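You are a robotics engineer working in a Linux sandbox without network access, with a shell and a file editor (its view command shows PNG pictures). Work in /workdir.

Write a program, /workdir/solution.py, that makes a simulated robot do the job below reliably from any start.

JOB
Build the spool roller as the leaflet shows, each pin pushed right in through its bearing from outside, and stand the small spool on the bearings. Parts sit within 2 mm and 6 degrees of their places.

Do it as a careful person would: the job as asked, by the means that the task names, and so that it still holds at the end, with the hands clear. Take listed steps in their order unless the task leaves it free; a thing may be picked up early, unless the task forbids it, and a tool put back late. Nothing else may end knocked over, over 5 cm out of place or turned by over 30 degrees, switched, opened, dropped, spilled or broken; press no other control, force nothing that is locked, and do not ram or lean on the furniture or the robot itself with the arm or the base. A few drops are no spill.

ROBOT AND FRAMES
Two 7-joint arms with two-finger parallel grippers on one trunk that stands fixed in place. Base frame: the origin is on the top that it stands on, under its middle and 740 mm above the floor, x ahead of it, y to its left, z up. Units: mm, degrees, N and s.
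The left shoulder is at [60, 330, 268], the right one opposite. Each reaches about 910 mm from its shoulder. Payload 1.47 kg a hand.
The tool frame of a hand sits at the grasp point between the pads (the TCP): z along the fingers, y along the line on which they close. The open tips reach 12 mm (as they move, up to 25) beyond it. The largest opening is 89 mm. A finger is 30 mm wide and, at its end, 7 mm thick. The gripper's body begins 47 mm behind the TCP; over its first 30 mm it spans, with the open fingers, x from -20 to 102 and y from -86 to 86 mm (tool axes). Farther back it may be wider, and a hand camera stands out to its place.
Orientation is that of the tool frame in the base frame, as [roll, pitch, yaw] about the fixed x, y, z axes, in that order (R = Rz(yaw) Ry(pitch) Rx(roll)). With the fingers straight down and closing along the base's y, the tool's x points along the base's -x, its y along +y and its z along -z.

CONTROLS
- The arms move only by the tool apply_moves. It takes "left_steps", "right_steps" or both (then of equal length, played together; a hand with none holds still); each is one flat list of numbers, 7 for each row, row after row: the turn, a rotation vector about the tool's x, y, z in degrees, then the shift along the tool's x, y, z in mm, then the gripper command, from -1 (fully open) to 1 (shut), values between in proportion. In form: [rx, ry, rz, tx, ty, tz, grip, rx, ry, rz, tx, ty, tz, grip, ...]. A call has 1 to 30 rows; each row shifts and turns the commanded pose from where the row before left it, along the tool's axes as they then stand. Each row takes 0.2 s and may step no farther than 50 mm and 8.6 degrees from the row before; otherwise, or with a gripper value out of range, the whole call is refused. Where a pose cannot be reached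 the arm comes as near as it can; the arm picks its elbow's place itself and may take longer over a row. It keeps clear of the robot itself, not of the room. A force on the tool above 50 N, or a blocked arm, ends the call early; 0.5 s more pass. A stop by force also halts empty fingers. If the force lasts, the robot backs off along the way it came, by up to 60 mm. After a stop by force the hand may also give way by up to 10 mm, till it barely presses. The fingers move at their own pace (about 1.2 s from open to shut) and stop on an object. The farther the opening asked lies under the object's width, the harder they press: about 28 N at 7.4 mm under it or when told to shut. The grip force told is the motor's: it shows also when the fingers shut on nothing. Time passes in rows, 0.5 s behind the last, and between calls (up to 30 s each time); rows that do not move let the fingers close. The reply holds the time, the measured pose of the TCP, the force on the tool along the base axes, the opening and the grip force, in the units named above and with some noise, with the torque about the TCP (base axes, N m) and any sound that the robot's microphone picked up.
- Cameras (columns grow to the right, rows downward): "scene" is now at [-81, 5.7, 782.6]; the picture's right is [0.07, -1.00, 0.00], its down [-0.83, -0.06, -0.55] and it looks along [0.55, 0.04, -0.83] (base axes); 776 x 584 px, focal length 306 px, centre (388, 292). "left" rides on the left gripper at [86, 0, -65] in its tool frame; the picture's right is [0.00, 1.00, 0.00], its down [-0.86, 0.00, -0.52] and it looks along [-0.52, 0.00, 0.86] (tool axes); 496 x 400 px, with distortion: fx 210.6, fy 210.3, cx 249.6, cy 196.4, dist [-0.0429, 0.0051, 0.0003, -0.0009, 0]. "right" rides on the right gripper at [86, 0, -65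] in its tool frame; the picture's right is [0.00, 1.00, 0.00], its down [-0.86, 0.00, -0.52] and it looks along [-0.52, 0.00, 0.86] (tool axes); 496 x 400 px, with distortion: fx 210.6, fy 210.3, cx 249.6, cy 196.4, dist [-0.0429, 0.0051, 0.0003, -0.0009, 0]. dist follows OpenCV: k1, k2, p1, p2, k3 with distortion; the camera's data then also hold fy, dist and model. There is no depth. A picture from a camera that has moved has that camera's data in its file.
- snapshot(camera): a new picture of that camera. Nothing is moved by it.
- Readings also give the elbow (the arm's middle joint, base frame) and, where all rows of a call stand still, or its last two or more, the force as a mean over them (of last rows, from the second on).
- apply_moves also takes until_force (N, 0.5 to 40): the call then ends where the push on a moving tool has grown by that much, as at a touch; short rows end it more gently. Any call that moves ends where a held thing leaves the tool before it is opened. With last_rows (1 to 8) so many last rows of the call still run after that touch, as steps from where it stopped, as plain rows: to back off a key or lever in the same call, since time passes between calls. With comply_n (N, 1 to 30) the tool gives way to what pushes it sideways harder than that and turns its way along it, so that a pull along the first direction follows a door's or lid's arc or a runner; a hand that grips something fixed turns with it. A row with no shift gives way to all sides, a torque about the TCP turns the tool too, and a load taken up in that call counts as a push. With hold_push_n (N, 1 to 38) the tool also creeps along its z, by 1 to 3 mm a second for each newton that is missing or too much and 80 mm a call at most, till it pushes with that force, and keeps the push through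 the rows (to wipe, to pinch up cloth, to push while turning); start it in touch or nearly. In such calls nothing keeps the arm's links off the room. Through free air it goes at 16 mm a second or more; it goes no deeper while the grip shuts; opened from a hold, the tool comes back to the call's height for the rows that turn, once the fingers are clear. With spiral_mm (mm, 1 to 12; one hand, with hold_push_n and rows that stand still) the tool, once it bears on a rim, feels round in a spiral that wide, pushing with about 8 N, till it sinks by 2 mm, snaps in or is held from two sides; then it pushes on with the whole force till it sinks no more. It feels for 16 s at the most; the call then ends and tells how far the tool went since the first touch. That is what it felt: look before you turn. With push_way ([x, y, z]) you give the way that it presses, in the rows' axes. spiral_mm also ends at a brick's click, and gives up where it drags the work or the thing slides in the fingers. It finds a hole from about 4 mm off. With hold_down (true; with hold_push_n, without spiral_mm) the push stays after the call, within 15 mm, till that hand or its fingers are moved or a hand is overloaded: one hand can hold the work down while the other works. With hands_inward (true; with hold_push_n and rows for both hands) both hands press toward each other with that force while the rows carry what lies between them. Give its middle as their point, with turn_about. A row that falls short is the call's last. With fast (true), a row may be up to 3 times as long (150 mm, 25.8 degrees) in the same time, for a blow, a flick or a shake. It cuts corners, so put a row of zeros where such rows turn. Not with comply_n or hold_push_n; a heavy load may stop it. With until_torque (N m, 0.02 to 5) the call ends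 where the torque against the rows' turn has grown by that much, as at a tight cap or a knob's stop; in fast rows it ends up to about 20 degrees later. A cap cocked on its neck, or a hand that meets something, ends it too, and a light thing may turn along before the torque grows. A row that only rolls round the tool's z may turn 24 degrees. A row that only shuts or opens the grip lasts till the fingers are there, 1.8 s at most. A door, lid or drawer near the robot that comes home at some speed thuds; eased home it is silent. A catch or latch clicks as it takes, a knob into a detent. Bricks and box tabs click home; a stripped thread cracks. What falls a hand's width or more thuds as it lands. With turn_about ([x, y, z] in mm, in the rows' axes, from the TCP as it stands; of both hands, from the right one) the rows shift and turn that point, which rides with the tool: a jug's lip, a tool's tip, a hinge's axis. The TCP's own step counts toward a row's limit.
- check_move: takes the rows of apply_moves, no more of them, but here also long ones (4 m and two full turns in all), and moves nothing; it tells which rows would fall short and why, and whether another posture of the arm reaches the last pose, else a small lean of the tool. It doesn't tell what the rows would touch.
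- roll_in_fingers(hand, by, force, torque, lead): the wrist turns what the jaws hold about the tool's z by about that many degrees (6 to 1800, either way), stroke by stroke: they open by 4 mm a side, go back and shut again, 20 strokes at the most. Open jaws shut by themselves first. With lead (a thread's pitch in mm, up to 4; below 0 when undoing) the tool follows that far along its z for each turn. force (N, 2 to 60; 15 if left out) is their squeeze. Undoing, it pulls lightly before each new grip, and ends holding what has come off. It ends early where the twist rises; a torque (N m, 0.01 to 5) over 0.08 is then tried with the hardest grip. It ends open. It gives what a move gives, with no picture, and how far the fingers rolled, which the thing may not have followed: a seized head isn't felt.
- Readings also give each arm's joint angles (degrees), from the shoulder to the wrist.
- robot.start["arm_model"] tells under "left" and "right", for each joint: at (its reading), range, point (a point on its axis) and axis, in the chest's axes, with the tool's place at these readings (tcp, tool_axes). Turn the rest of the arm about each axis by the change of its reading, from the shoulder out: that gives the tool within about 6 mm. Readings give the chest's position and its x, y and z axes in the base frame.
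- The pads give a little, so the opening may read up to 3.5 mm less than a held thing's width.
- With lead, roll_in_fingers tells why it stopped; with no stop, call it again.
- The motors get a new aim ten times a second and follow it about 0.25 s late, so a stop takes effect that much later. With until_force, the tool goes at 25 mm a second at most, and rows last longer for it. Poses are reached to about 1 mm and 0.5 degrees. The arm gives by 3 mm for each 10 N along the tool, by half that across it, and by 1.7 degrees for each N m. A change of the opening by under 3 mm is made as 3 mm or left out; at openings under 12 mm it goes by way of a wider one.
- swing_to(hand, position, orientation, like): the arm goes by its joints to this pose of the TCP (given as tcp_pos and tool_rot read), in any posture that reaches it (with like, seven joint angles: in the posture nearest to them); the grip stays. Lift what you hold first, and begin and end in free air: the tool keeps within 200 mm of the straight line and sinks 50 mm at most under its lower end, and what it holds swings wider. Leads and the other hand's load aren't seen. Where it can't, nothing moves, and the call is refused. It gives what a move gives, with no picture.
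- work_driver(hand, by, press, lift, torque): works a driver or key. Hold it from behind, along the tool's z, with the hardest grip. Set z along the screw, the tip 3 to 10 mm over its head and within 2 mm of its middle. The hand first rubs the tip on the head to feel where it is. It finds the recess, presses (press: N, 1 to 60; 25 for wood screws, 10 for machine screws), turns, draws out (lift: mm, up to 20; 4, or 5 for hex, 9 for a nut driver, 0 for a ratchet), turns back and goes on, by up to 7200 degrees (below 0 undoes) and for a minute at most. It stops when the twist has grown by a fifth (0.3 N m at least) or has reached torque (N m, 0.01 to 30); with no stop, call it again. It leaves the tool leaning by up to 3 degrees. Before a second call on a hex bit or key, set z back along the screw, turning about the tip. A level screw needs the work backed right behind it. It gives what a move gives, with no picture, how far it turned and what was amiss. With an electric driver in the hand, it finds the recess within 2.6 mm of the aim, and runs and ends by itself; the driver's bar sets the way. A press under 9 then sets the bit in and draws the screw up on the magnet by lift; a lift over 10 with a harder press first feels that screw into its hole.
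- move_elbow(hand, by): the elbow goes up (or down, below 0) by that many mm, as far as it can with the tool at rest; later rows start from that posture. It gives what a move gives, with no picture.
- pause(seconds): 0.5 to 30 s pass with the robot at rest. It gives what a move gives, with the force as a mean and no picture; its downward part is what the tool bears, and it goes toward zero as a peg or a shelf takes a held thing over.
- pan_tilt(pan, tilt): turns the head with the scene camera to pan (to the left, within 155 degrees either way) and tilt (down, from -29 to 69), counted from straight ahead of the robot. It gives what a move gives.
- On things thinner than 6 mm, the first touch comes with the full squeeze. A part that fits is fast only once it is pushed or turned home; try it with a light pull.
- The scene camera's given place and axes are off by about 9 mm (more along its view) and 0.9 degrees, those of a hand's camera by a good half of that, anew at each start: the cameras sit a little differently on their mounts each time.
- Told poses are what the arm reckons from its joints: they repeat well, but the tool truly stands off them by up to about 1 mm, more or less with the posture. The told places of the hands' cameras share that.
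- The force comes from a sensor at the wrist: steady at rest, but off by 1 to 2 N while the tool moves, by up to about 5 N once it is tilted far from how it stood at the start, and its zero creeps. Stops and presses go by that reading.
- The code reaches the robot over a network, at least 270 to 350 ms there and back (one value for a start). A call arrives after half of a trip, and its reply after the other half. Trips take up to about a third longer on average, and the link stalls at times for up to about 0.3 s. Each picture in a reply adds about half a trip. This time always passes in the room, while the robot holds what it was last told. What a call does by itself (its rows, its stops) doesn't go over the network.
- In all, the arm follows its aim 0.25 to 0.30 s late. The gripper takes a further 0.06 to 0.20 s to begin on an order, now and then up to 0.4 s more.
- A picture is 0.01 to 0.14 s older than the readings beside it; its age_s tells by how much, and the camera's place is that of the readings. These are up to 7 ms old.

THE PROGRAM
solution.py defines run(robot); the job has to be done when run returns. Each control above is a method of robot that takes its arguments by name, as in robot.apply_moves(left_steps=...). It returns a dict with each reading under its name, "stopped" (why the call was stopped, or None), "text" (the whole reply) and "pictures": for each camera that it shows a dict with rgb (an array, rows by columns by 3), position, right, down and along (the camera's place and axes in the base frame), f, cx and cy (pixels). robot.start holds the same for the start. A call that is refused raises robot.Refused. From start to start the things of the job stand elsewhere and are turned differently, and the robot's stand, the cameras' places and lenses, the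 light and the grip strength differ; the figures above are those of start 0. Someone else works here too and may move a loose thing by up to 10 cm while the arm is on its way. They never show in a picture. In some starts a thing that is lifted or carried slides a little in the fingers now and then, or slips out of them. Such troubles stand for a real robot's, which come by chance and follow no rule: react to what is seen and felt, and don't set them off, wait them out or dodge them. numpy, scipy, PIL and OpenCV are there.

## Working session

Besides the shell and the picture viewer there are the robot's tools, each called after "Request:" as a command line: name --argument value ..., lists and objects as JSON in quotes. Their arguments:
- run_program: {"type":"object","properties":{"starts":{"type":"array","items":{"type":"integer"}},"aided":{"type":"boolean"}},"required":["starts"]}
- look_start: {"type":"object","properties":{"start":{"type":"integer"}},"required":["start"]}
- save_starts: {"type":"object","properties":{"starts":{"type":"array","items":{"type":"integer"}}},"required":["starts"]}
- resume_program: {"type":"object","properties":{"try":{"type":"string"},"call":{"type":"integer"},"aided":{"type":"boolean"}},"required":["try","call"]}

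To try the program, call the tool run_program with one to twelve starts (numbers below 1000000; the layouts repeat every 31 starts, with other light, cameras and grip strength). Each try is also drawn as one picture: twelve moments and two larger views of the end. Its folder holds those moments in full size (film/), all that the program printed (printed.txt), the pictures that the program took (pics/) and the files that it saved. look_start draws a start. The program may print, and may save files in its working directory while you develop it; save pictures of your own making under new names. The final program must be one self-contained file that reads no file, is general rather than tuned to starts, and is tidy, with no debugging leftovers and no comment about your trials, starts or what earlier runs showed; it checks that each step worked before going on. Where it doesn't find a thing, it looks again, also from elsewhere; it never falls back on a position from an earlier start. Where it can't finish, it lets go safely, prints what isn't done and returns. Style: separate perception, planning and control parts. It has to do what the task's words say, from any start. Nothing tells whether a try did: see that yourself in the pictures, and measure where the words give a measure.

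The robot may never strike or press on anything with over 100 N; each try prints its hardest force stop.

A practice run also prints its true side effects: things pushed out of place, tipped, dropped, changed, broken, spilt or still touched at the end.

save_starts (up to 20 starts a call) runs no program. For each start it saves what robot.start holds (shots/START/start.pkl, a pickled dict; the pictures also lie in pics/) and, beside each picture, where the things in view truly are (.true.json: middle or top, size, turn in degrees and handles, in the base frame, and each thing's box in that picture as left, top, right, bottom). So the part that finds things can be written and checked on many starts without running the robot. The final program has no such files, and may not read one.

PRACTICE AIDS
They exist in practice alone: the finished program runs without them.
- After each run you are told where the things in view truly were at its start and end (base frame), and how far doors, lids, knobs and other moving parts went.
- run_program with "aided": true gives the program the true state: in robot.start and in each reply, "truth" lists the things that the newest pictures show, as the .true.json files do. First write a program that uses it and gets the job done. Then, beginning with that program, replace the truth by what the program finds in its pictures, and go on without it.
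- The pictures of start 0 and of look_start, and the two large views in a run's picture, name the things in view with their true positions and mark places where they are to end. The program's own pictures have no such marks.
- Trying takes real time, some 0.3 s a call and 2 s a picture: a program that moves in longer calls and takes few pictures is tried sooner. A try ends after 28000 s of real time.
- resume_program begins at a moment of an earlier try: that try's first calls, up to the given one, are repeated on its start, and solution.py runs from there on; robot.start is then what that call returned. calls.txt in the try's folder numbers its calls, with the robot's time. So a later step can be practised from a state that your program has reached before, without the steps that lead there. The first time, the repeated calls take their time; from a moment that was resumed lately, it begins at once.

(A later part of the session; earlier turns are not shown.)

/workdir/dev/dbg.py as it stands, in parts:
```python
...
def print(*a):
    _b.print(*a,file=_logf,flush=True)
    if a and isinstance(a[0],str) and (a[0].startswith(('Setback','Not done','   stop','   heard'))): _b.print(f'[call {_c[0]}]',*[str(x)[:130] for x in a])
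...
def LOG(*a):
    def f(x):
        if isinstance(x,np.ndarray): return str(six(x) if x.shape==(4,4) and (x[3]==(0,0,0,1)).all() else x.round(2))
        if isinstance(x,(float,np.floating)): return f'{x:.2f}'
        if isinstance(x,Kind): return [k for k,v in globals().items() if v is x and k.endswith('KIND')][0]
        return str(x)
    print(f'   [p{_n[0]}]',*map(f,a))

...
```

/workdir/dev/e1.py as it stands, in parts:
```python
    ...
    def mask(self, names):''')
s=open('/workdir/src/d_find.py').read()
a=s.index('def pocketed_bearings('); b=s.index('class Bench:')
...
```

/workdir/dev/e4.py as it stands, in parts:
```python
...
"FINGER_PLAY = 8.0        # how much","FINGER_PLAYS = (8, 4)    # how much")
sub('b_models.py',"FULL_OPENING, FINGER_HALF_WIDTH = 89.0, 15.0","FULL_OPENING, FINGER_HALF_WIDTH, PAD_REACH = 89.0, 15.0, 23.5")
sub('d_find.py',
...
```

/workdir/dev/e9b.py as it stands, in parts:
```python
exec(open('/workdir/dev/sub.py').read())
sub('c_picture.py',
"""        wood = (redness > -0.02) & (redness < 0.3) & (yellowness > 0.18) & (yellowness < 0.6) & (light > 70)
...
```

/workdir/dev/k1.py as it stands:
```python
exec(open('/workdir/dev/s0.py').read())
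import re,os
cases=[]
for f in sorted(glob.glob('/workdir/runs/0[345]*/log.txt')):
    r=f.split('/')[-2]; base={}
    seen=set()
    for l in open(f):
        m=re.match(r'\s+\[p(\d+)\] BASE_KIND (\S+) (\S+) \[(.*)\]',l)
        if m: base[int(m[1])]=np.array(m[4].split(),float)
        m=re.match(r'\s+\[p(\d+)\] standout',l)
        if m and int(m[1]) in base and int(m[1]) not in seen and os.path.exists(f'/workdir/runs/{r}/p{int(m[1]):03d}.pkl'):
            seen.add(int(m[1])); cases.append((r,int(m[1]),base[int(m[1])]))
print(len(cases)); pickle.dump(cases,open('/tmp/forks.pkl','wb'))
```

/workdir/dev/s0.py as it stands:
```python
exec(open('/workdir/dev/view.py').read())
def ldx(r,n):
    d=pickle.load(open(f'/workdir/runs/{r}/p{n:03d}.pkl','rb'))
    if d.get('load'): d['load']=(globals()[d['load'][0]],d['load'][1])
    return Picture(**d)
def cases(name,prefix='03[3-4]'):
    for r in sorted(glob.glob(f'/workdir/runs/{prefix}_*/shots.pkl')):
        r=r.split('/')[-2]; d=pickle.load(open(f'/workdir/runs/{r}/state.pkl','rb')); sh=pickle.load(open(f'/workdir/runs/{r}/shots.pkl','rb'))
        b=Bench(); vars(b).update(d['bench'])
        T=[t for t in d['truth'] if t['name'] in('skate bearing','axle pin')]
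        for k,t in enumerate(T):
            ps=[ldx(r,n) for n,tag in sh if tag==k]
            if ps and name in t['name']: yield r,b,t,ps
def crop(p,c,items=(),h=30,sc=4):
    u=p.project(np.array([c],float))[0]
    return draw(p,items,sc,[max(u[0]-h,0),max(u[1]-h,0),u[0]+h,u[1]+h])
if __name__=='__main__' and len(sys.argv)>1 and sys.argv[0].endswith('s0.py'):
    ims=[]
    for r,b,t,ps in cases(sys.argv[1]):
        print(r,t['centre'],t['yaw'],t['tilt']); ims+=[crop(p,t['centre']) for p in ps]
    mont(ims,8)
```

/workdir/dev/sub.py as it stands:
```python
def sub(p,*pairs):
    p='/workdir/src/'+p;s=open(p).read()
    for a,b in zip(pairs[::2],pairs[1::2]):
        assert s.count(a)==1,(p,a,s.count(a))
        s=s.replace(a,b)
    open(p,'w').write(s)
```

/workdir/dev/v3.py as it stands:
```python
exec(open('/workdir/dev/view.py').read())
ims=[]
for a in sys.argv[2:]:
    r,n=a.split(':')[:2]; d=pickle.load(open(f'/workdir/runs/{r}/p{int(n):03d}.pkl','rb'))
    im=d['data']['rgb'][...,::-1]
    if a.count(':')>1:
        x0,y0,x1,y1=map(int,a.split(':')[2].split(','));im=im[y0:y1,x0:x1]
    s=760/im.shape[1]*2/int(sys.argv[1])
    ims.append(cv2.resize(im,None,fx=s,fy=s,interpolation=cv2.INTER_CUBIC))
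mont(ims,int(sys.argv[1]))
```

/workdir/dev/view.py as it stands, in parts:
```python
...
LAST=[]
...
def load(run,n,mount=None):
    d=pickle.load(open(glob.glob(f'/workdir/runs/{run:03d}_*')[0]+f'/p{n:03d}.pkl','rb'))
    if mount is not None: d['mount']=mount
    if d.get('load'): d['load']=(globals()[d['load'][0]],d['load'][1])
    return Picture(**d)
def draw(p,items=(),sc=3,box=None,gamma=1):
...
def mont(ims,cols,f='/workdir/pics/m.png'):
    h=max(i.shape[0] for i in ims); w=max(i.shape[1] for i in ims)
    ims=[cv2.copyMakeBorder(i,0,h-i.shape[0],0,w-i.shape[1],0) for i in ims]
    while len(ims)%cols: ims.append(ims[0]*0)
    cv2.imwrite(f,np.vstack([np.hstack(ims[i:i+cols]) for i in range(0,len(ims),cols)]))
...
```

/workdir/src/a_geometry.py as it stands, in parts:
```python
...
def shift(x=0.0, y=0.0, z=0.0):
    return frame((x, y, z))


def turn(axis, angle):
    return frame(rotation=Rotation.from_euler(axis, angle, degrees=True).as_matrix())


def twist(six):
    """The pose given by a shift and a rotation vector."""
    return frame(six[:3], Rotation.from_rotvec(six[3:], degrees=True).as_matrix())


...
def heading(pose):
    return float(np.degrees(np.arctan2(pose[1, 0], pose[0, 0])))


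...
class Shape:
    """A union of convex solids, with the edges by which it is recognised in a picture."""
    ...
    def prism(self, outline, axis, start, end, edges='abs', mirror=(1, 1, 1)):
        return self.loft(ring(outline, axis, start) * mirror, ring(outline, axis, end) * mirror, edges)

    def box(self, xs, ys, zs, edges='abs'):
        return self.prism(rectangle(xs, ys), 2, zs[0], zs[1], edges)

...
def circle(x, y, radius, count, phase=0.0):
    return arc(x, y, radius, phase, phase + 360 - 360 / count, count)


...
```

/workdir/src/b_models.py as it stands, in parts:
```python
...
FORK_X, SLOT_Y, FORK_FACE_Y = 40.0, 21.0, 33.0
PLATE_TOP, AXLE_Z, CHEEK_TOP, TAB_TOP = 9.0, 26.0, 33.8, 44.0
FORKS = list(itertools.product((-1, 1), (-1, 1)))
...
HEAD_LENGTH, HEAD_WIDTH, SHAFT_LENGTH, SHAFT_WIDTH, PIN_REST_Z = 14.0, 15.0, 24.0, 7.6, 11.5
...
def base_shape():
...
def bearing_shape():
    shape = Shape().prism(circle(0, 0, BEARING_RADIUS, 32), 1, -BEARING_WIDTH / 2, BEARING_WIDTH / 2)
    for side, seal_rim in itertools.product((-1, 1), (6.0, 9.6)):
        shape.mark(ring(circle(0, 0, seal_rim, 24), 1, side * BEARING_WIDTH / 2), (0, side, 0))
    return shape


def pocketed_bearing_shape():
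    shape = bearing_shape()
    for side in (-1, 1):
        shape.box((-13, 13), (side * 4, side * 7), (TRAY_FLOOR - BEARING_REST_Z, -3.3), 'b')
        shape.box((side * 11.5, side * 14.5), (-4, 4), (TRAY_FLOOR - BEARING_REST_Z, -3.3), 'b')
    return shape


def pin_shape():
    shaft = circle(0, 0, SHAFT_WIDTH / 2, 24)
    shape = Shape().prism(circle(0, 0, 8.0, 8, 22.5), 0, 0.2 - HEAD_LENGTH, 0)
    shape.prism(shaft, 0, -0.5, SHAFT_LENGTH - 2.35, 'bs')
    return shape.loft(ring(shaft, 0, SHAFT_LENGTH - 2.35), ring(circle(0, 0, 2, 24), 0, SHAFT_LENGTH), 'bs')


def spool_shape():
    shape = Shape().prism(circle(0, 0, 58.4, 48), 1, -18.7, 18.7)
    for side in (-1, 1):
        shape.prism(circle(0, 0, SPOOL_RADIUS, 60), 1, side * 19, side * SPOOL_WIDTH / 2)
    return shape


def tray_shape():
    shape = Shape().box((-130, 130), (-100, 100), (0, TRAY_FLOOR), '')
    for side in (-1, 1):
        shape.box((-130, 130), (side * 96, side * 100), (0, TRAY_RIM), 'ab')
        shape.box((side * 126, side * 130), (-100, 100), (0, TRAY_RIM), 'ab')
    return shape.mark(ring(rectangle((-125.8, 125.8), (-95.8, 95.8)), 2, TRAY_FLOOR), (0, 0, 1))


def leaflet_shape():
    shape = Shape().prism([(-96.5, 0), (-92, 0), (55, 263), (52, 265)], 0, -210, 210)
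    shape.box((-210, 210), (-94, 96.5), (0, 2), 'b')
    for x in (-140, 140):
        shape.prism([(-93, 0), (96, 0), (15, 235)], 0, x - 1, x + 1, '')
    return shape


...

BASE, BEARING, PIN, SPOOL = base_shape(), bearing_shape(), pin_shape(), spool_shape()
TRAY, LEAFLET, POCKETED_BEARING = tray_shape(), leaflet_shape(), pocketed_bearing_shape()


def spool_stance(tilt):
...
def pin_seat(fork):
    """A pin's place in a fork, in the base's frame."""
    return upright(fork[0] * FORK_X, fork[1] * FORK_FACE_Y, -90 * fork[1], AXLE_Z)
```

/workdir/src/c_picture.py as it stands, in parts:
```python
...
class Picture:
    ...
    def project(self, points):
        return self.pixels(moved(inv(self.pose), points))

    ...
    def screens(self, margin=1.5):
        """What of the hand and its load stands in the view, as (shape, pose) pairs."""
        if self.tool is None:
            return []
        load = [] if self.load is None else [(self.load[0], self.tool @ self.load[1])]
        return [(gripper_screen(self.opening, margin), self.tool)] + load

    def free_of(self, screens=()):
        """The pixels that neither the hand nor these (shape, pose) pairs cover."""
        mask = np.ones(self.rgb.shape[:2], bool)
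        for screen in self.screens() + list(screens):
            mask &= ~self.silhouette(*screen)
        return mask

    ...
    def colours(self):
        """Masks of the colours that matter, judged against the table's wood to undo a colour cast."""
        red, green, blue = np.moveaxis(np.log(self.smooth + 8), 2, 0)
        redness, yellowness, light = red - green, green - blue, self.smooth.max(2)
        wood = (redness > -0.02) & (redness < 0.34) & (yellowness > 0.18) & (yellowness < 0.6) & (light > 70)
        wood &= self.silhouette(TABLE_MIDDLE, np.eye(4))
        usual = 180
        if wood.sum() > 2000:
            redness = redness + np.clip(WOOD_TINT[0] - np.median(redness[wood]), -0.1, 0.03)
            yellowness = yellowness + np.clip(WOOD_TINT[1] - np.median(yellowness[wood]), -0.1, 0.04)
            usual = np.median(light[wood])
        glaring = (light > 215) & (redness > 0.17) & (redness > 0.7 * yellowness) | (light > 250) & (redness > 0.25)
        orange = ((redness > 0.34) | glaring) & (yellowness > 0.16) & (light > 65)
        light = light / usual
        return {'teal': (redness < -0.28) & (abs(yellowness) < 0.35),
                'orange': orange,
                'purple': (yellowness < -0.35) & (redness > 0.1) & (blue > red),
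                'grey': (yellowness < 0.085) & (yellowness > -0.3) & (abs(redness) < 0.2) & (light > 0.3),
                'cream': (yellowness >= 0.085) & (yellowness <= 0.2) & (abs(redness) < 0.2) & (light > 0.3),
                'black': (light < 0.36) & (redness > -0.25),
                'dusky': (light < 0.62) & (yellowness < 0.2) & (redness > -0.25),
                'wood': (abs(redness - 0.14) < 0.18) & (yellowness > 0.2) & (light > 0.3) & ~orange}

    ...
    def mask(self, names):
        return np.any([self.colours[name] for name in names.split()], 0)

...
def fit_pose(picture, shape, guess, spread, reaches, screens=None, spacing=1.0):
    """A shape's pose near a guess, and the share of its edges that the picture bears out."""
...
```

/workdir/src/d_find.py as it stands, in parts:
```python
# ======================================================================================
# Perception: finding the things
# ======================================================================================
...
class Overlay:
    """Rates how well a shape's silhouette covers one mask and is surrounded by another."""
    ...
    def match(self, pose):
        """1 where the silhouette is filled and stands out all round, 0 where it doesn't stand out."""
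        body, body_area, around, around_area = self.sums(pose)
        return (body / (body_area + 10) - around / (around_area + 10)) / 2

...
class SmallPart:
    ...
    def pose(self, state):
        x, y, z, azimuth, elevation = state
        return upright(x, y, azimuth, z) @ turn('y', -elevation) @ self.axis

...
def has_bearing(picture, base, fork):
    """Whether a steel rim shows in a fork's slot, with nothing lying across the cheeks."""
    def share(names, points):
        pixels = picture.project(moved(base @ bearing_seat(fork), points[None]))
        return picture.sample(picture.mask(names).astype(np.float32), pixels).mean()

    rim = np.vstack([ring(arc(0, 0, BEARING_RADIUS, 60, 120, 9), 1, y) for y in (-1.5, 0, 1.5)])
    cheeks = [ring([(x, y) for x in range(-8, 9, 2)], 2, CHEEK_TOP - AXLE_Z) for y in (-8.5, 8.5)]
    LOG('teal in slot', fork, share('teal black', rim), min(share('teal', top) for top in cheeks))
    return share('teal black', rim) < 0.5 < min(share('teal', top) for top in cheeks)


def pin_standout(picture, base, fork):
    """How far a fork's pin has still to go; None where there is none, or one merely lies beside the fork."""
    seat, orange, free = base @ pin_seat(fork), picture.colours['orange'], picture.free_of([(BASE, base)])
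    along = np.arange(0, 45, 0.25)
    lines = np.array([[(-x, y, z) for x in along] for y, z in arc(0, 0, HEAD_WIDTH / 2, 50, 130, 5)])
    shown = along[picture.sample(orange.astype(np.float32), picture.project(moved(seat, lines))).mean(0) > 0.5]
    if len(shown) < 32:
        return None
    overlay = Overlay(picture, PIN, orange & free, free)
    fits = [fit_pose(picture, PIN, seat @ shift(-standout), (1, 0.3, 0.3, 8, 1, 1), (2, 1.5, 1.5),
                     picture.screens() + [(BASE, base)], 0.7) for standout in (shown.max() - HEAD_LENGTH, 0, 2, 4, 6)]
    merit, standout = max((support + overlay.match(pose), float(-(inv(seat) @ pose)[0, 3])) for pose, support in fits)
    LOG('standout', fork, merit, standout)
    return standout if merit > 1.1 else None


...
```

```bash
cd /workdir && python - <<'E'
exec(open('/workdir/dev/s0.py').read())
ims=[]
for n,b in (38,[474.83,29.52,0.15,0.2,-0.05,0.88]),(39,[476.25,29.09,0.23,-0.02,-0.13,0.89]):
    p=ldx('053_start200',n); base=twist(np.array(b)); seat=base@pin_seat((-1,-1))
    u=p.project((seat@shift(-7))[:3,3][None])[0].round().astype(int)
    print(p.smooth[u[1]-8:u[1]+9:2,u[0]])
    ims.append(draw(p,[],2,[0,0,496,400]).copy()); m=np.dstack([p.colours['orange']*255]*3).astype(np.uint8); ims.append(cv2.resize(m,None,fx=2,fy=2))
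    red,green,blue=np.moveaxis(np.log(p.smooth+8),2,0); print((red-green)[u[1]-8:u[1]+9:2,u[0]],(green-blue)[u[1]-8:u[1]+9:2,u[0]], np.median((red-green)[p.colours['wood']]),np.median((green-blue)[p.colours['wood']]))
mont(ims,2)
E
```

```text
[[207.42 124.33  63.26]
 [253.38 158.62  78.93]
 [254.54 159.74  78.91]
 [252.   162.69  82.85]
 [254.99 191.92 118.36]
 [254.63 200.17 130.26]
 [253.76 199.4  129.83]
 [251.82 173.61  97.64]
 [241.02 166.94  87.13]]
[0.49 0.45 0.45 0.42 0.27 0.23 0.23 0.36 0.35] [0.62 0.65 0.66 0.63 0.46 0.41 0.41 0.54 0.61] 0.04979801 0.31695437
[[254.74 150.23  63.15]
 [254.62 148.31  61.34]
 [250.08 147.39  63.49]
 [250.74 173.53 102.64]
 [254.88 220.55 165.65]
 [254.06 225.82 174.73]
 [254.94 228.75 179.22]
 [254.99 228.77 178.38]
 [252.22 201.63 142.28]]
[0.51 0.52 0.51 0.35 0.14 0.11 0.1  0.11 0.22] [0.8  0.81 0.78 0.5  0.27 0.25 0.23 0.24 0.33] 0.097322464 0.31837368
```

View /workdir/pics/m.png

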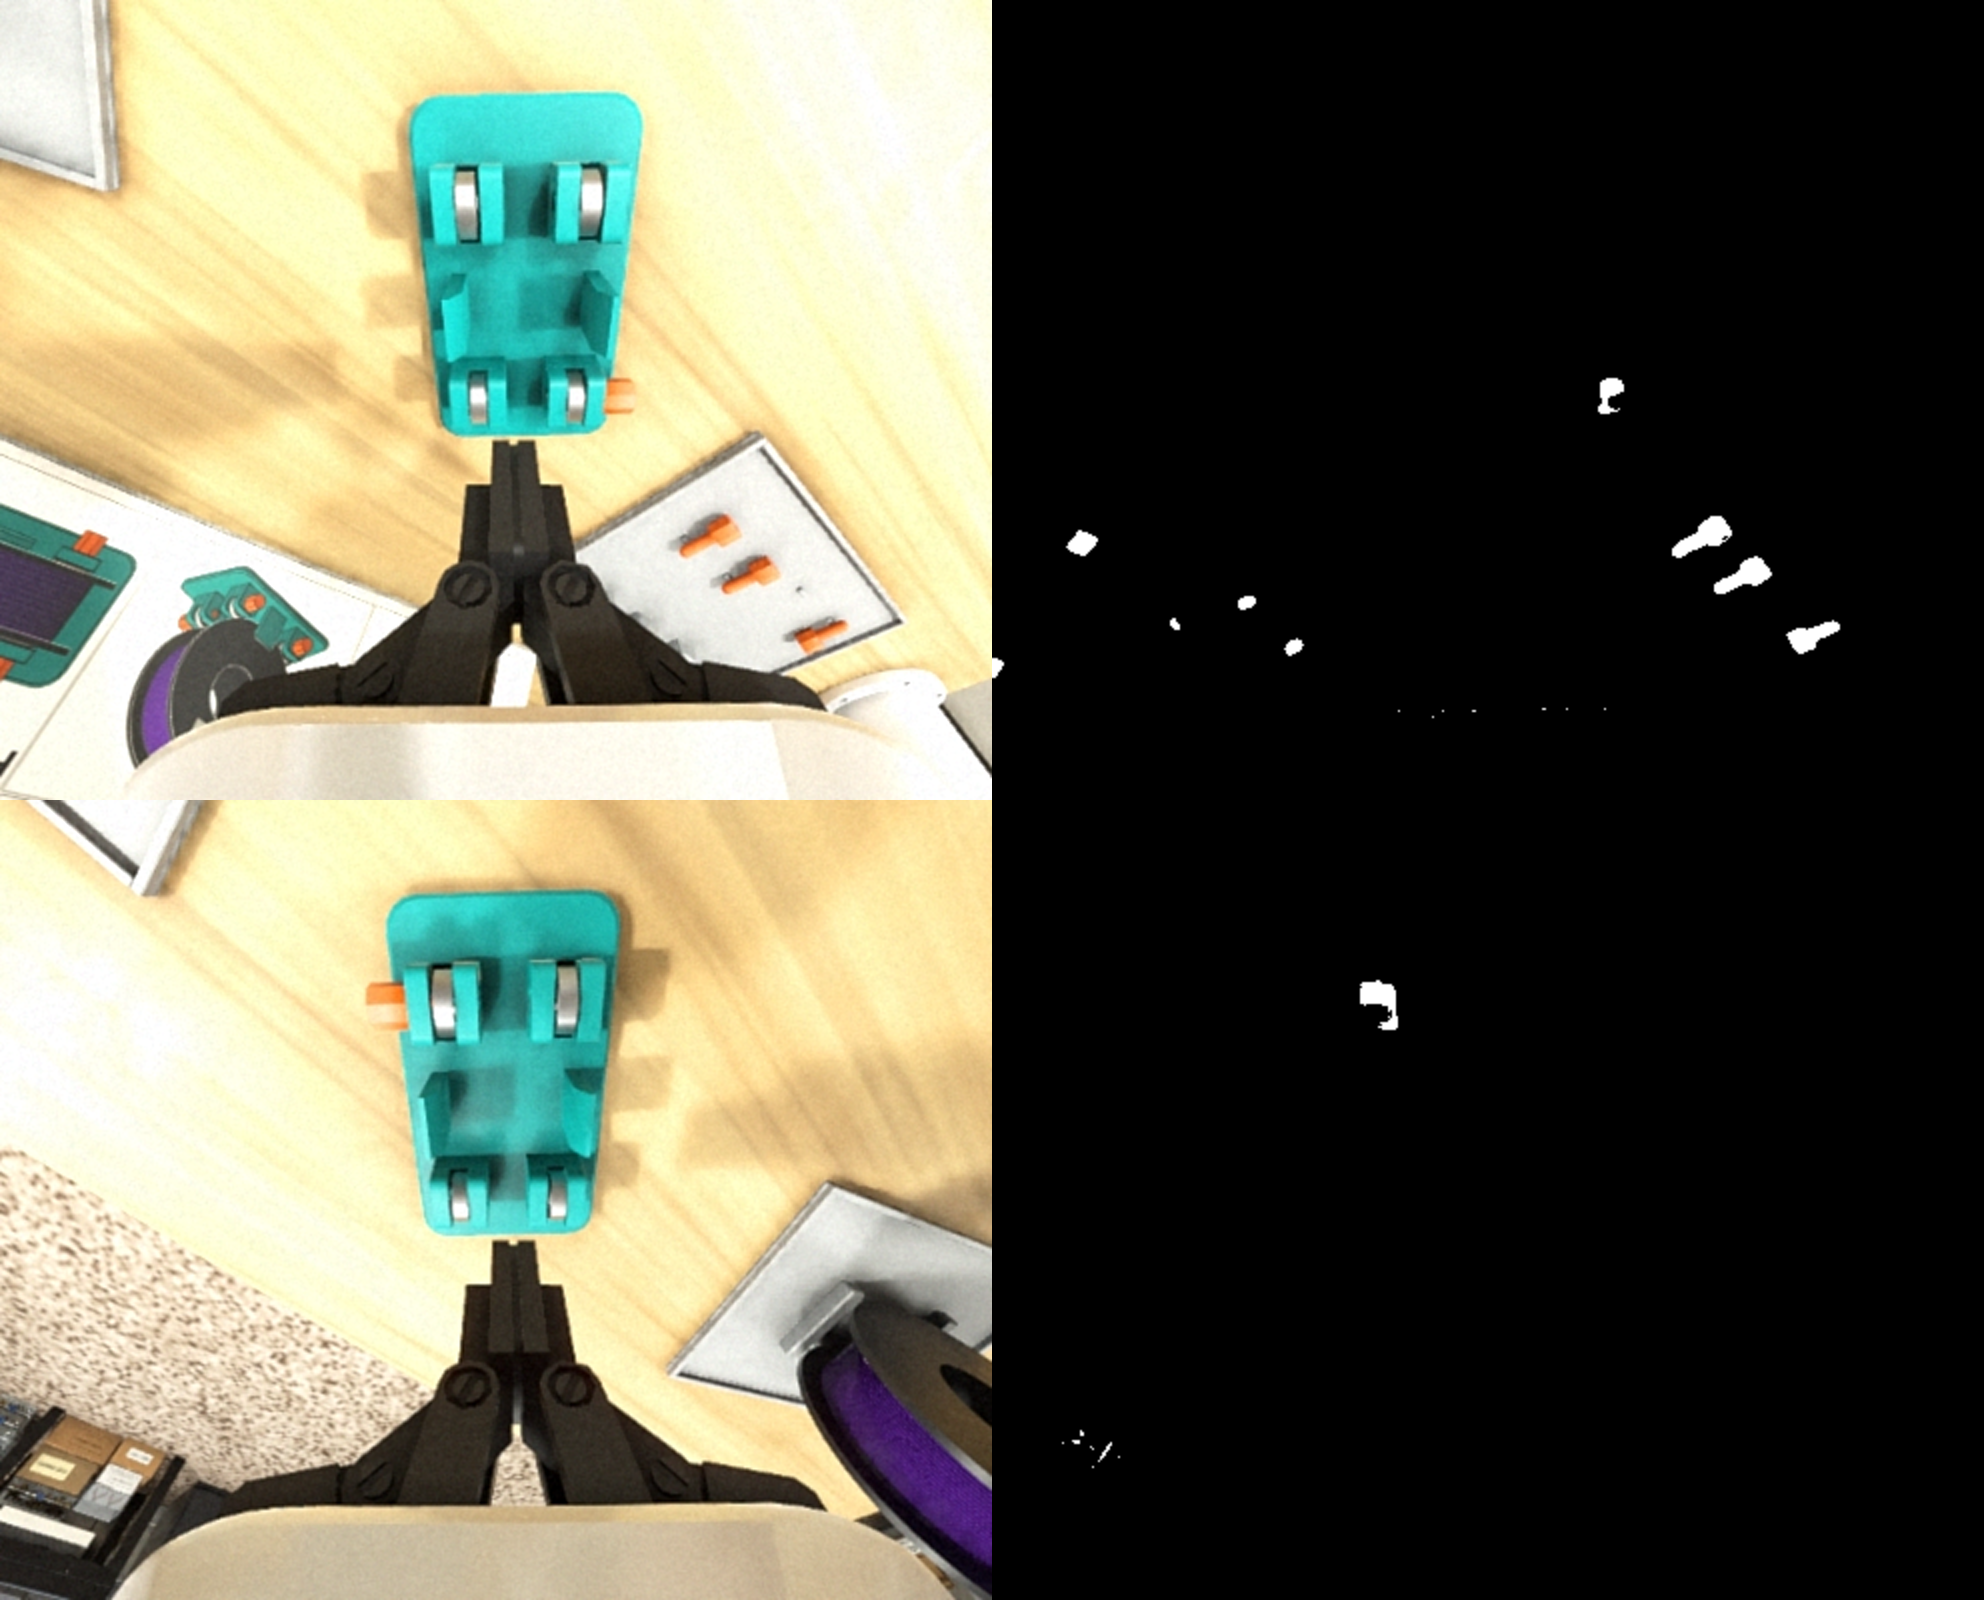

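```bash
cd /workdir && ls runs/052_start200/pics/*.png | sed 's/.*\///; s/.png//' | tr '\n' ' ' | sed 's/_right/R/g; s/_left/L/g; s/_scene/S/g'; echo; python - <<'E'
import json,glob
for f in sorted(glob.glob('/workdir/runs/052_start200/pics/*_left.json'),key=lambda f:int(f.split('/')[-1].split('_')[0]))[:22]:
    d=json.load(open(f)); print(f.split('/')[-1][:4],[round(x) for x in d['position']],[round(x,2) for x in d['along']],end=' | ')
E
```

```text
000L 000R 000S 007S 011L 015L 020R 024R 028R 034R 051R 055R 063R 073R 077R 088R 091R 098R 1006L 1009L 1012L 1015L 1019L 1022L 1031R 1034R 1037R 1040R 1045R 1050R 1055R 1059R 1063R 1068R 1073R 1077R 1081R 1086R 108R 1091R 1095R 1100R 1105R 1110R 1114R 1118R 111R 1123R 1128R 1132R 1136R 1141R 1146R 1151L 1155L 1161L 1166L 1170L 1174L 1179L 1184L 1188L 1192L 1197L 1202L 1206L 1210L 1215L 1221L 1224L 1228L 122R 1233L 1238L 1242L 1246L 1251L 1256L 125R 1261L 1266L 1271L 1276L 1284L 1292L 1298S 1301S 1304S 1307S 1310L 1313L 1317R 1320R 132R 141R 145R 155R 159R 167L 176L 179L 190R 194R 200R 209R 218R 252R 255R 259R 265R 274R 281R 309R 312R 316R 320R 324R 329R 335R 339R 343R 348R 354R 358R 362R 368R 373R 377R 381R 387R 392R 396R 400R 406R 411R 415R 420L 425L 430L 435L 439L 443L 449L 454L 458L 461L 465L 469L 473L 478L 481L 486L 489L 498L 501L 504L 507L 512L 515L 524R 527R 531R 534R 538R 543R 548R 552R 556R 562R 567R 571R 575R 580R 585R 590R 594R 599R 604R 608R 612R 618R 623R 627R 631L 635L 640L 645L 650L 654L 659L 664L 668L 671L 674L 679L 683L 688L 691L 695L 698L 708L 711L 714L 717L 721L 724L 733R 736R 740R 743R 747R 752R 757R 761R 765R 770R 775R 780R 784R 789R 794R 798R 802R 807R 812R 816R 820R 826R 831R 835R 839R 844R 849R 854L 858L 864L 869L 873L 877L 882L 887L 891L 895L 900L 905L 910L 914L 919L 924L 927L 931L 936L 941L 945L 949L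 955L 960L 965L 970L 975L 980L 985L 988L 993L 996L 
000_ [371, 65, 287] [0.52, 0.0, -0.85] | 011_ [505, -38, 237] [0.21, -0.12, -0.97] | 015_ [475, -51, 237] [0.24, 0.0, -0.97] | 167_ [204, -84, 134] [-0.37, -0.36, -0.86] | 176_ [428, 56, 167] [0.52, 0.0, -0.86] | 179_ [430, 56, 145] [0.52, 0.0, -0.86] | 420_ [628, 198, 214] [-0.26, -0.45, -0.86] | 425_ [456, -128, 149] [0.26, 0.45, -0.85] | 430_ [616, -36, 149] [-0.52, 0.0, -0.86] | 435_ [456, 56, 150] [0.26, -0.45, -0.86] | 439_ [353, -19, 215] [-0.48, 0.17, -0.86] | 443_ [609, -72, 150] [-0.48, 0.18, -0.86] | 449_ [491, 69, 150] [0.09, -0.51, -0.86] | 454_ [428, -104, 150] [0.4, 0.33, -0.85] | 458_ [309, -95, 215] [-0.09, -0.51, -0.86] | 461_ [244, 150, 215] [0.52, 0.0, -0.86] | 465_ [805, 160, 214] [-0.51, -0.09, -0.86] | 469_ [431, 353, 215] [0.18, -0.49, -0.85] | 473_ [628, 251, 215] [-0.26, 0.44, -0.86] | 478_ [256, -337, 214] [0.4, 0.33, -0.85] | 481_ [186, 43, 214] [-0.33, -0.4, -0.86] | 486_ [96, -131, 215] [0.49, -0.18, -0.85] | 
```

```bash
cd /workdir && python dev/v3.py 2 053_start200:2 053_start200:80; grep -h "teal in slot" runs/0[345]*/log.txt | awk '{a=$(NF-1); b=$NF; k=(a<0.25?"lo":(a<0.75?"mid":"hi")) " " (b<0.25?"lo":(b<0.5?"m1":(b<0.9?"m2":"hi"))); c[k]++} END{for(k in c) print k,c[k]}'; grep "teal in slot" runs/0[345]*/log.txt | awk '$NF<0.9 || ($(NF-1)>0.25 && $(NF-1)<0.75)' | sed 's/  */ /g; s/teal in slot//; s/runs.//; s/.log.txt//' | tr '\n' ';' | cut -c1-2500
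```

```text
lo hi 2486
lo m1 1
mid m1 2
hi lo 144
hi hi 1366
lo lo 169
030_start1: [p9]  (-1, -1) 0.02;030_start1: [p14]  (-1, -1) 0.03;030_start1: [p14]  (-1, 1) 0.02;030_start1: [p20]  (-1, -1) 0.04;030_start1: [p20]  (-1, 1) 0.01;030_start1: [p20]  (1, -1) 0.00;030_start1: [p25]  (-1, -1) 0.02;030_start1: [p25]  (-1, 1) 0.04;030_start1: [p25]  (1, -1) 0.00;030_start1: [p25]  (1, 1) 0.00;030_start1: [p30]  (-1, -1) 0.02;030_start1: [p30]  (-1, 1) 0.03;030_start1: [p30]  (1, -1) 0.00;030_start1: [p30]  (1, 1) 0.00;030_start1: [p35]  (-1, -1) 0.02;030_start1: [p35]  (-1, 1) 0.03;030_start1: [p35]  (1, -1) 0.00;030_start1: [p35]  (1, 1) 0.00;030_start1: [p40]  (-1, -1) 0.02;030_start1: [p40]  (-1, 1) 0.01;030_start1: [p40]  (1, -1) 0.00;030_start1: [p40]  (1, 1) 0.00;030_start1: [p45]  (-1, -1) 0.03;030_start1: [p45]  (-1, 1) 0.04;030_start1: [p45]  (1, -1) 0.00;030_start1: [p45]  (1, 1) 0.00;030_start10: [p10]  (-1, -1) 0.02;030_start10: [p15]  (-1, -1) 0.06;030_start10: [p15]  (-1, 1) 0.02;030_start10: [p20]  (-1, -1) 0.06;030_start10: [p20]  (-1, 1) 0.02;030_start10: [p20]  (1, -1) 0.00;030_start10: [p26]  (-1, -1) 0.03;030_start10: [p26]  (-1, 1) 0.01;030_start10: [p26]  (1, -1) 0.00;030_start10: [p26]  (1, 1) 0.00;030_start10: [p31]  (-1, -1) 0.03;030_start10: [p31]  (-1, 1) 0.06;030_start10: [p31]  (1, -1) 0.00;030_start10: [p31]  (1, 1) 0.00;030_start10: [p34]  (-1, -1) 0.03;030_start10: [p34]  (-1, 1) 0.01;030_start10: [p34]  (1, -1) 0.00;030_start10: [p34]  (1, 1) 0.00;030_start10: [p39]  (-1, -1) 0.10;030_start10: [p39]  (-1, 1) 0.02;030_start10: [p39]  (1, -1) 0.00;030_start10: [p39]  (1, 1) 0.00;030_start10: [p44]  (-1, -1) 0.02;030_start10: [p44]  (-1, 1) 0.00;030_start10: [p44]  (1, -1) 0.00;030_start10: [p44]  (1, 1) 0.00;030_start10: [p49]  (-1, -1) 0.06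;030_start10: [p49]  (-1, 1) 0.00;030_start10: [p49]  (1, -1) 0.00;030_start10: [p49]  (1, 1) 0.00;030_start12: [p10]  (-1, -1) 0.01;030_start12: [p13]  (-1, -1) 0.00;030_start12: [p18]  (-1, -1) 0.00;030_start12: [p18]  (-1, 1) 0.00;030_start12: [p23]  (-1, -1) 0.00;030_start12: [p23]  (-1, 1) 0.00;030_start12: [p23]  (1, -1) 0.00;030_start12: [p29]  (-1, -1) 0.00;030_start12: [p29]  (-1, 1) 0.00;030_start12: [p29]  (1, -1) 0.00;030_start12: [p29]  (1, 1) 0.00;030_start12: [p34]  (-1, -1) 0.01;030_start12: [p34]  (-1, 1) 0.01;030_start12: [p34]  (1, -1) 0.00;030_start12: [p34]  (1, 1) 0.00;030_start12: [p39]  (-1, -1) 0.01;030_start12: [p39]  (-1, 1) 0.00;030_start12: [p39]  (1, -1) 0.00;030_start12: [p39]  (1, 1) 0.00;030_start12: [p45]  (-1, -1) 0.00;030_star
```

View /workdir/pics/m.png

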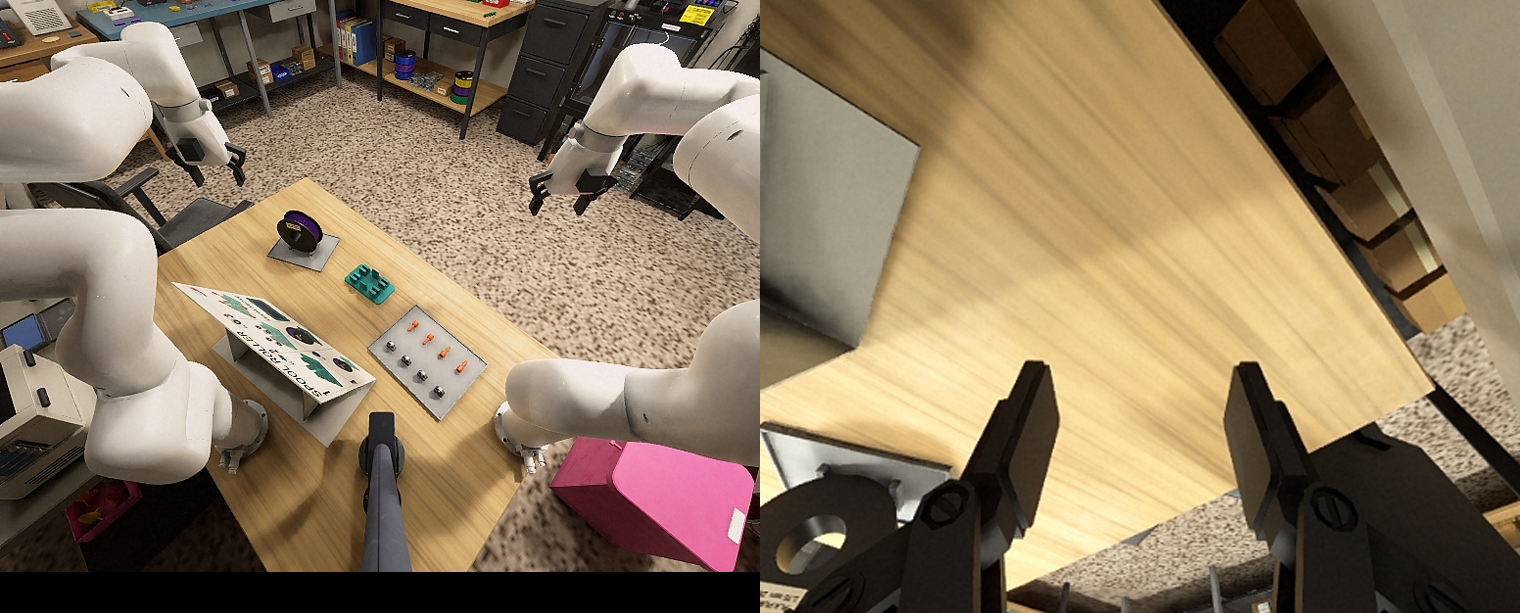

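```bash
cd /workdir && python - <<'E'
exec(open('/workdir/dev/sub.py').read())
s=open('/workdir/src/d_find.py').read()
a=s.index("def pin_standout"); b=s.index("# ======================================================================================\n# Perception: what is known")
new='''def pin_standout(picture, base, fork):
    """How far a fork's pin has still to go; None where there is none, or one merely lies beside the fork."""
    seat, overlay = base @ pin_seat(fork), Overlay(picture, PIN_HEAD, picture.mask('orange'), ~picture.mask('washed'))
    rough = max(range(int(SHAFT_LENGTH)), key=lambda standout: overlay.match(seat @ shift(-standout)))
    fits = [fit_pose(picture, PIN, seat @ shift(-standout), (1, 0.3, 0.3, 8, 1, 1), (2, 1.5, 1.5),
                     picture.screens() + [(BASE, base)], 0.7) for standout in {rough, 0, 2, 4, 6}]
    merit, standout = max((support + overlay.match(pose), float(-(inv(seat) @ pose)[0, 3])) for pose, support in fits)
    LOG('standout', fork, merit, standout)
    return standout if merit > 1.1 else None


'''
open('/workdir/src/d_find.py','w').write(s[:a]+new+s[b:])
sub('b_models.py','''def pin_shape():
    shaft = circle(0, 0, SHAFT_WIDTH / 2, 24)
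    shape = Shape().prism(circle(0, 0, 8.0, 8, 22.5), 0, 0.2 - HEAD_LENGTH, 0)
    shape.prism(shaft, 0, -0.5, SHAFT_LENGTH - 2.35, 'bs')
''','''def head_shape():
    return Shape().prism(circle(0, 0, 8.0, 8, 22.5), 0, 0.2 - HEAD_LENGTH, 0)


def pin_shape():
    shaft = circle(0, 0, SHAFT_WIDTH / 2, 24)
    shape = head_shape().prism(shaft, 0, -0.5, SHAFT_LENGTH - 2.35, 'bs')
''','''BASE, BEARING, PIN, SPOOL = base_shape(), bearing_shape(), pin_shape(), spool_shape()
''','''BASE, BEARING, PIN, PIN_HEAD, SPOOL = base_shape(), bearing_shape(), pin_shape(), head_shape(), spool_shape()
''')
sub('c_picture.py','''                'orange': orange,
''','''                'orange': orange,
                'washed': (self.smooth[..., 0] > 245) & ~orange,
''')
E
python dev/k1.py
cat > dev/k5.py <<'E'
exec(open('/workdir/dev/s0.py').read())
from multiprocessing import Pool
import re
cases=pickle.load(open('/tmp/forks.pkl','rb'))
cases+=[('053_start200',38,np.array([474.83,29.52,0.15,0.2,-0.05,0.88])),('053_start200',39,np.array([476.25,29.09,0.23,-0.02,-0.13,0.89])),('053_start200',81,np.array([474.84,29.38,-0.09,0.26,-0.04,0.89]))]
old={(x[0],x[1],x[2]):x for x in pickle.load(open('/tmp/forks2.pkl','rb'))}
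gain=float(sys.argv[1])
def one(c):
    r,n,b=c; p=ldx(r,n); base=twist(b); out=[]
    if gain!=1:
        p.rgb=np.clip(p.rgb*gain,0,255).astype(np.uint8); p.smooth=cv2.GaussianBlur(p.rgb.astype(np.float32),(0,0),0.6)
    if abs(heading(base))>90: base=base@turn('z',180)
    for fork in FORKS:
        pin_standout(p,base,fork); o=old.get((r,n,fork)); m,s=LAST[2:4]
        label=(o is not None and o[4]+o[6]>1.1) or (r=='053_start200' and fork==(-1,-1))
        hb=has_bearing(p,base,fork)
        out.append((r,n,fork,base,m,s,label,o[5] if o else 0,hb,*LAST[2:4]))
    return out
with Pool(2) as P: res=sum(P.map(one,cases[::int(sys.argv[2])],8),[])
pickle.dump(res,open('/tmp/forks5.pkl','wb'))
pos=sorted([x for x in res if x[6]],key=lambda x:x[4]); neg=sorted([x for x in res if not x[6]],key=lambda x:-x[4])
print(len(pos),len(neg),'pos',np.percentile([x[4] for x in pos],[0,1,5,50]),'neg',np.percentile([x[4] for x in neg],[50,95,99,100]))
for x in pos[:8]: print(' +',x[:3],round(x[4],2),round(x[5],2),round(x[7],2))
for x in neg[:14]: print(' -',x[:3],round(x[4],2),round(x[5],2))
d=np.array([x[5]-x[7] for x in pos]); print('diff',np.percentile(d,[0,1,5,50,95,99,100]))
print('no bearing',[(x[:3],round(x[9],2),round(x[10],2)) for x in res if not x[8]][:12])
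E
time python dev/k5.py 1 1
```

```text
355
809 623 pos [1.13 1.26 1.36 1.53] neg [0.36 0.54 1.53 1.69]
 + ('051_start2', 71, (1, 1)) 1.13 1.17 1.17
 + ('037_start48', 47, (1, 1)) 1.19 0.13 0.13
 + ('051_start2', 71, (1, -1)) 1.21 0.36 0.37
 + ('041_start43', 45, (-1, -1)) 1.22 0.05 0.02
 + ('051_start2', 68, (1, 1)) 1.22 1.01 1.01
 + ('044_start5', 80, (1, 1)) 1.25 1.02 1.02
 + ('053_start200', 81, (-1, -1)) 1.25 0.21 0
 + ('041_start41', 53, (1, -1)) 1.26 0.48 0.36
 - ('053_start194', 44, (1, -1)) 1.69 0.26
 - ('053_start194', 49, (1, -1)) 1.67 0.31
 - ('053_start194', 49, (-1, -1)) 1.59 0.68
 - ('053_start194', 49, (-1, 1)) 1.58 0.97
 - ('053_start194', 39, (-1, -1)) 1.58 0.99
 - ('053_start194', 39, (1, -1)) 1.57 0.24
 - ('053_start194', 44, (-1, -1)) 1.56 0.23
 - ('053_start194', 44, (-1, 1)) 1.46 0.02
 - ('053_start194', 49, (1, 1)) 1.46 -0.01
 - ('053_start194', 34, (-1, -1)) 1.45 -0.0
 - ('051_start2', 68, (-1, -1)) 1.39 0.08
 - ('051_start2', 68, (1, -1)) 1.11 4.76
 - ('039_start61', 40, (-1, -1)) 0.96 13.35
 - ('039_start61', 35, (-1, -1)) 0.95 21.72
diff [-0.38 -0.08 -0.02  0.    0.17  0.33  2.95]
no bearing [(('039_start35', 18, (-1, 1)), np.float32(1.0), np.float32(1.0)), (('039_start35', 18, (1, -1)), np.float32(1.0), np.float32(1.0)), (('039_start35', 18, (1, 1)), np.float32(1.0), np.float32(1.0)), (('039_start35', 26, (-1, 1)), np.float32(1.0), np.float32(1.0)), (('039_start35', 26, (1, -1)), np.float32(1.0), np.float32(1.0)), (('039_start35', 26, (1, 1)), np.float32(1.0), np.float32(1.0))]
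real	0m34.147s
user	1m5.473s
sys	0m1.144s
```

```bash
cd /workdir && cp bak/src_052/b_models.py src/b_models.py && python - <<'E'
exec(open('/workdir/dev/sub.py').read())
sub('d_find.py','''    seat, overlay = base @ pin_seat(fork), Overlay(picture, PIN_HEAD, picture.mask('orange'), ~picture.mask('washed'))
''','''    seat, free = base @ pin_seat(fork), picture.free_of([(FORK_BLOCK, base)])
    overlay = Overlay(picture, PIN, free & picture.mask('orange'), free & ~picture.mask('washed'))
''')
sub('b_models.py','''TRAY, LEAFLET, POCKETED_BEARING = tray_shape(), leaflet_shape(), pocketed_bearing_shape()
''','''TRAY, LEAFLET, POCKETED_BEARING = tray_shape(), leaflet_shape(), pocketed_bearing_shape()
FORK_BLOCK = Shape().box((-53, 53), (-FORK_FACE_Y, FORK_FACE_Y), (PLATE_TOP, CHEEK_TOP))
''')
s=open('/workdir/dev/k5.py').read()
s=s.replace("or (r=='053_start200' and fork==(-1,-1))","or (r=='053_start200' and fork==(-1,-1)) or (r=='051_start2' and n==68 and fork[1]==-1) or (r=='053_start194' and fork in {34:[(-1,-1)],39:[(-1,-1),(1,-1)],44:[(-1,-1),(1,-1),(-1,1)],49:FORKS}.get(n,[]))").replace("neg[:14]","neg[:7]").replace("print('no bearing'","(('no bearing'").replace("[:12])","[:12]))")
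open('/workdir/dev/k5.py','w').write(s)
E
python dev/k5.py 1 1; cat > dev/k6.py <<'E'
exec(open('/workdir/dev/s0.py').read())
res=pickle.load(open('/tmp/forks5.pkl','rb')); gain=float(sys.argv[1])
pos=sorted([x for x in res if x[6]],key=lambda x:x[4]); neg=sorted([x for x in res if not x[6]],key=lambda x:-x[4])
ims=[]
for r,n,fork,base,m,so,*_ in pos[:9]+sorted(pos,key=lambda x:-abs(x[5]-x[7]))[:3]+neg[:6]:
    p=ldx(r,n); pose=base@pin_seat(fork)@shift(-so); p.rgb=np.clip(p.rgb*gain,0,255).astype(np.uint8)
    im=crop(p,(pose@shift(-5))[:3,3],[(PIN,pose)],32,4).copy()
    cv2.putText(im,f'{r[:3]}/{r[9:]}:{n} m{m:.2f} s{so:.1f}',(2,16),0,0.5,(0,0,0),2); ims.append(im)
mont(ims,6)
E
python dev/k6.py 1
```

```text
821 611 pos [0.98 1.33 1.49 1.67] neg [0.35 0.5  0.62 0.88]
 + ('051_start2', 68, (1, -1)) 0.98 4.76 0
 + ('037_start48', 47, (1, 1)) 1.18 0.13 0.13
 + ('044_start5', 80, (1, 1)) 1.22 1.02 1.02
 + ('051_start2', 71, (1, 1)) 1.23 1.17 1.17
 + ('051_start2', 68, (1, 1)) 1.24 1.01 1.01
 + ('044_start5', 87, (1, 1)) 1.28 0.12 0.14
 + ('051_start17', 62, (1, -1)) 1.28 1.01 1.01
 + ('044_start5', 84, (1, 1)) 1.32 1.23 1.23
 - ('039_start61', 40, (-1, -1)) 0.88 13.35
 - ('051_start2', 65, (-1, 1)) 0.82 6.41
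 - ('051_start2', 60, (-1, 1)) 0.78 7.06
 - ('039_start61', 35, (-1, -1)) 0.66 19.18
 - ('039_start88', 34, (1, -1)) 0.64 2.57
 - ('044_start12', 68, (1, -1)) 0.63 7.66
 - ('037_start55', 74, (-1, 1)) 0.63 3.23
diff [-0.51 -0.08 -0.02  0.    0.18  0.4   4.76]
```

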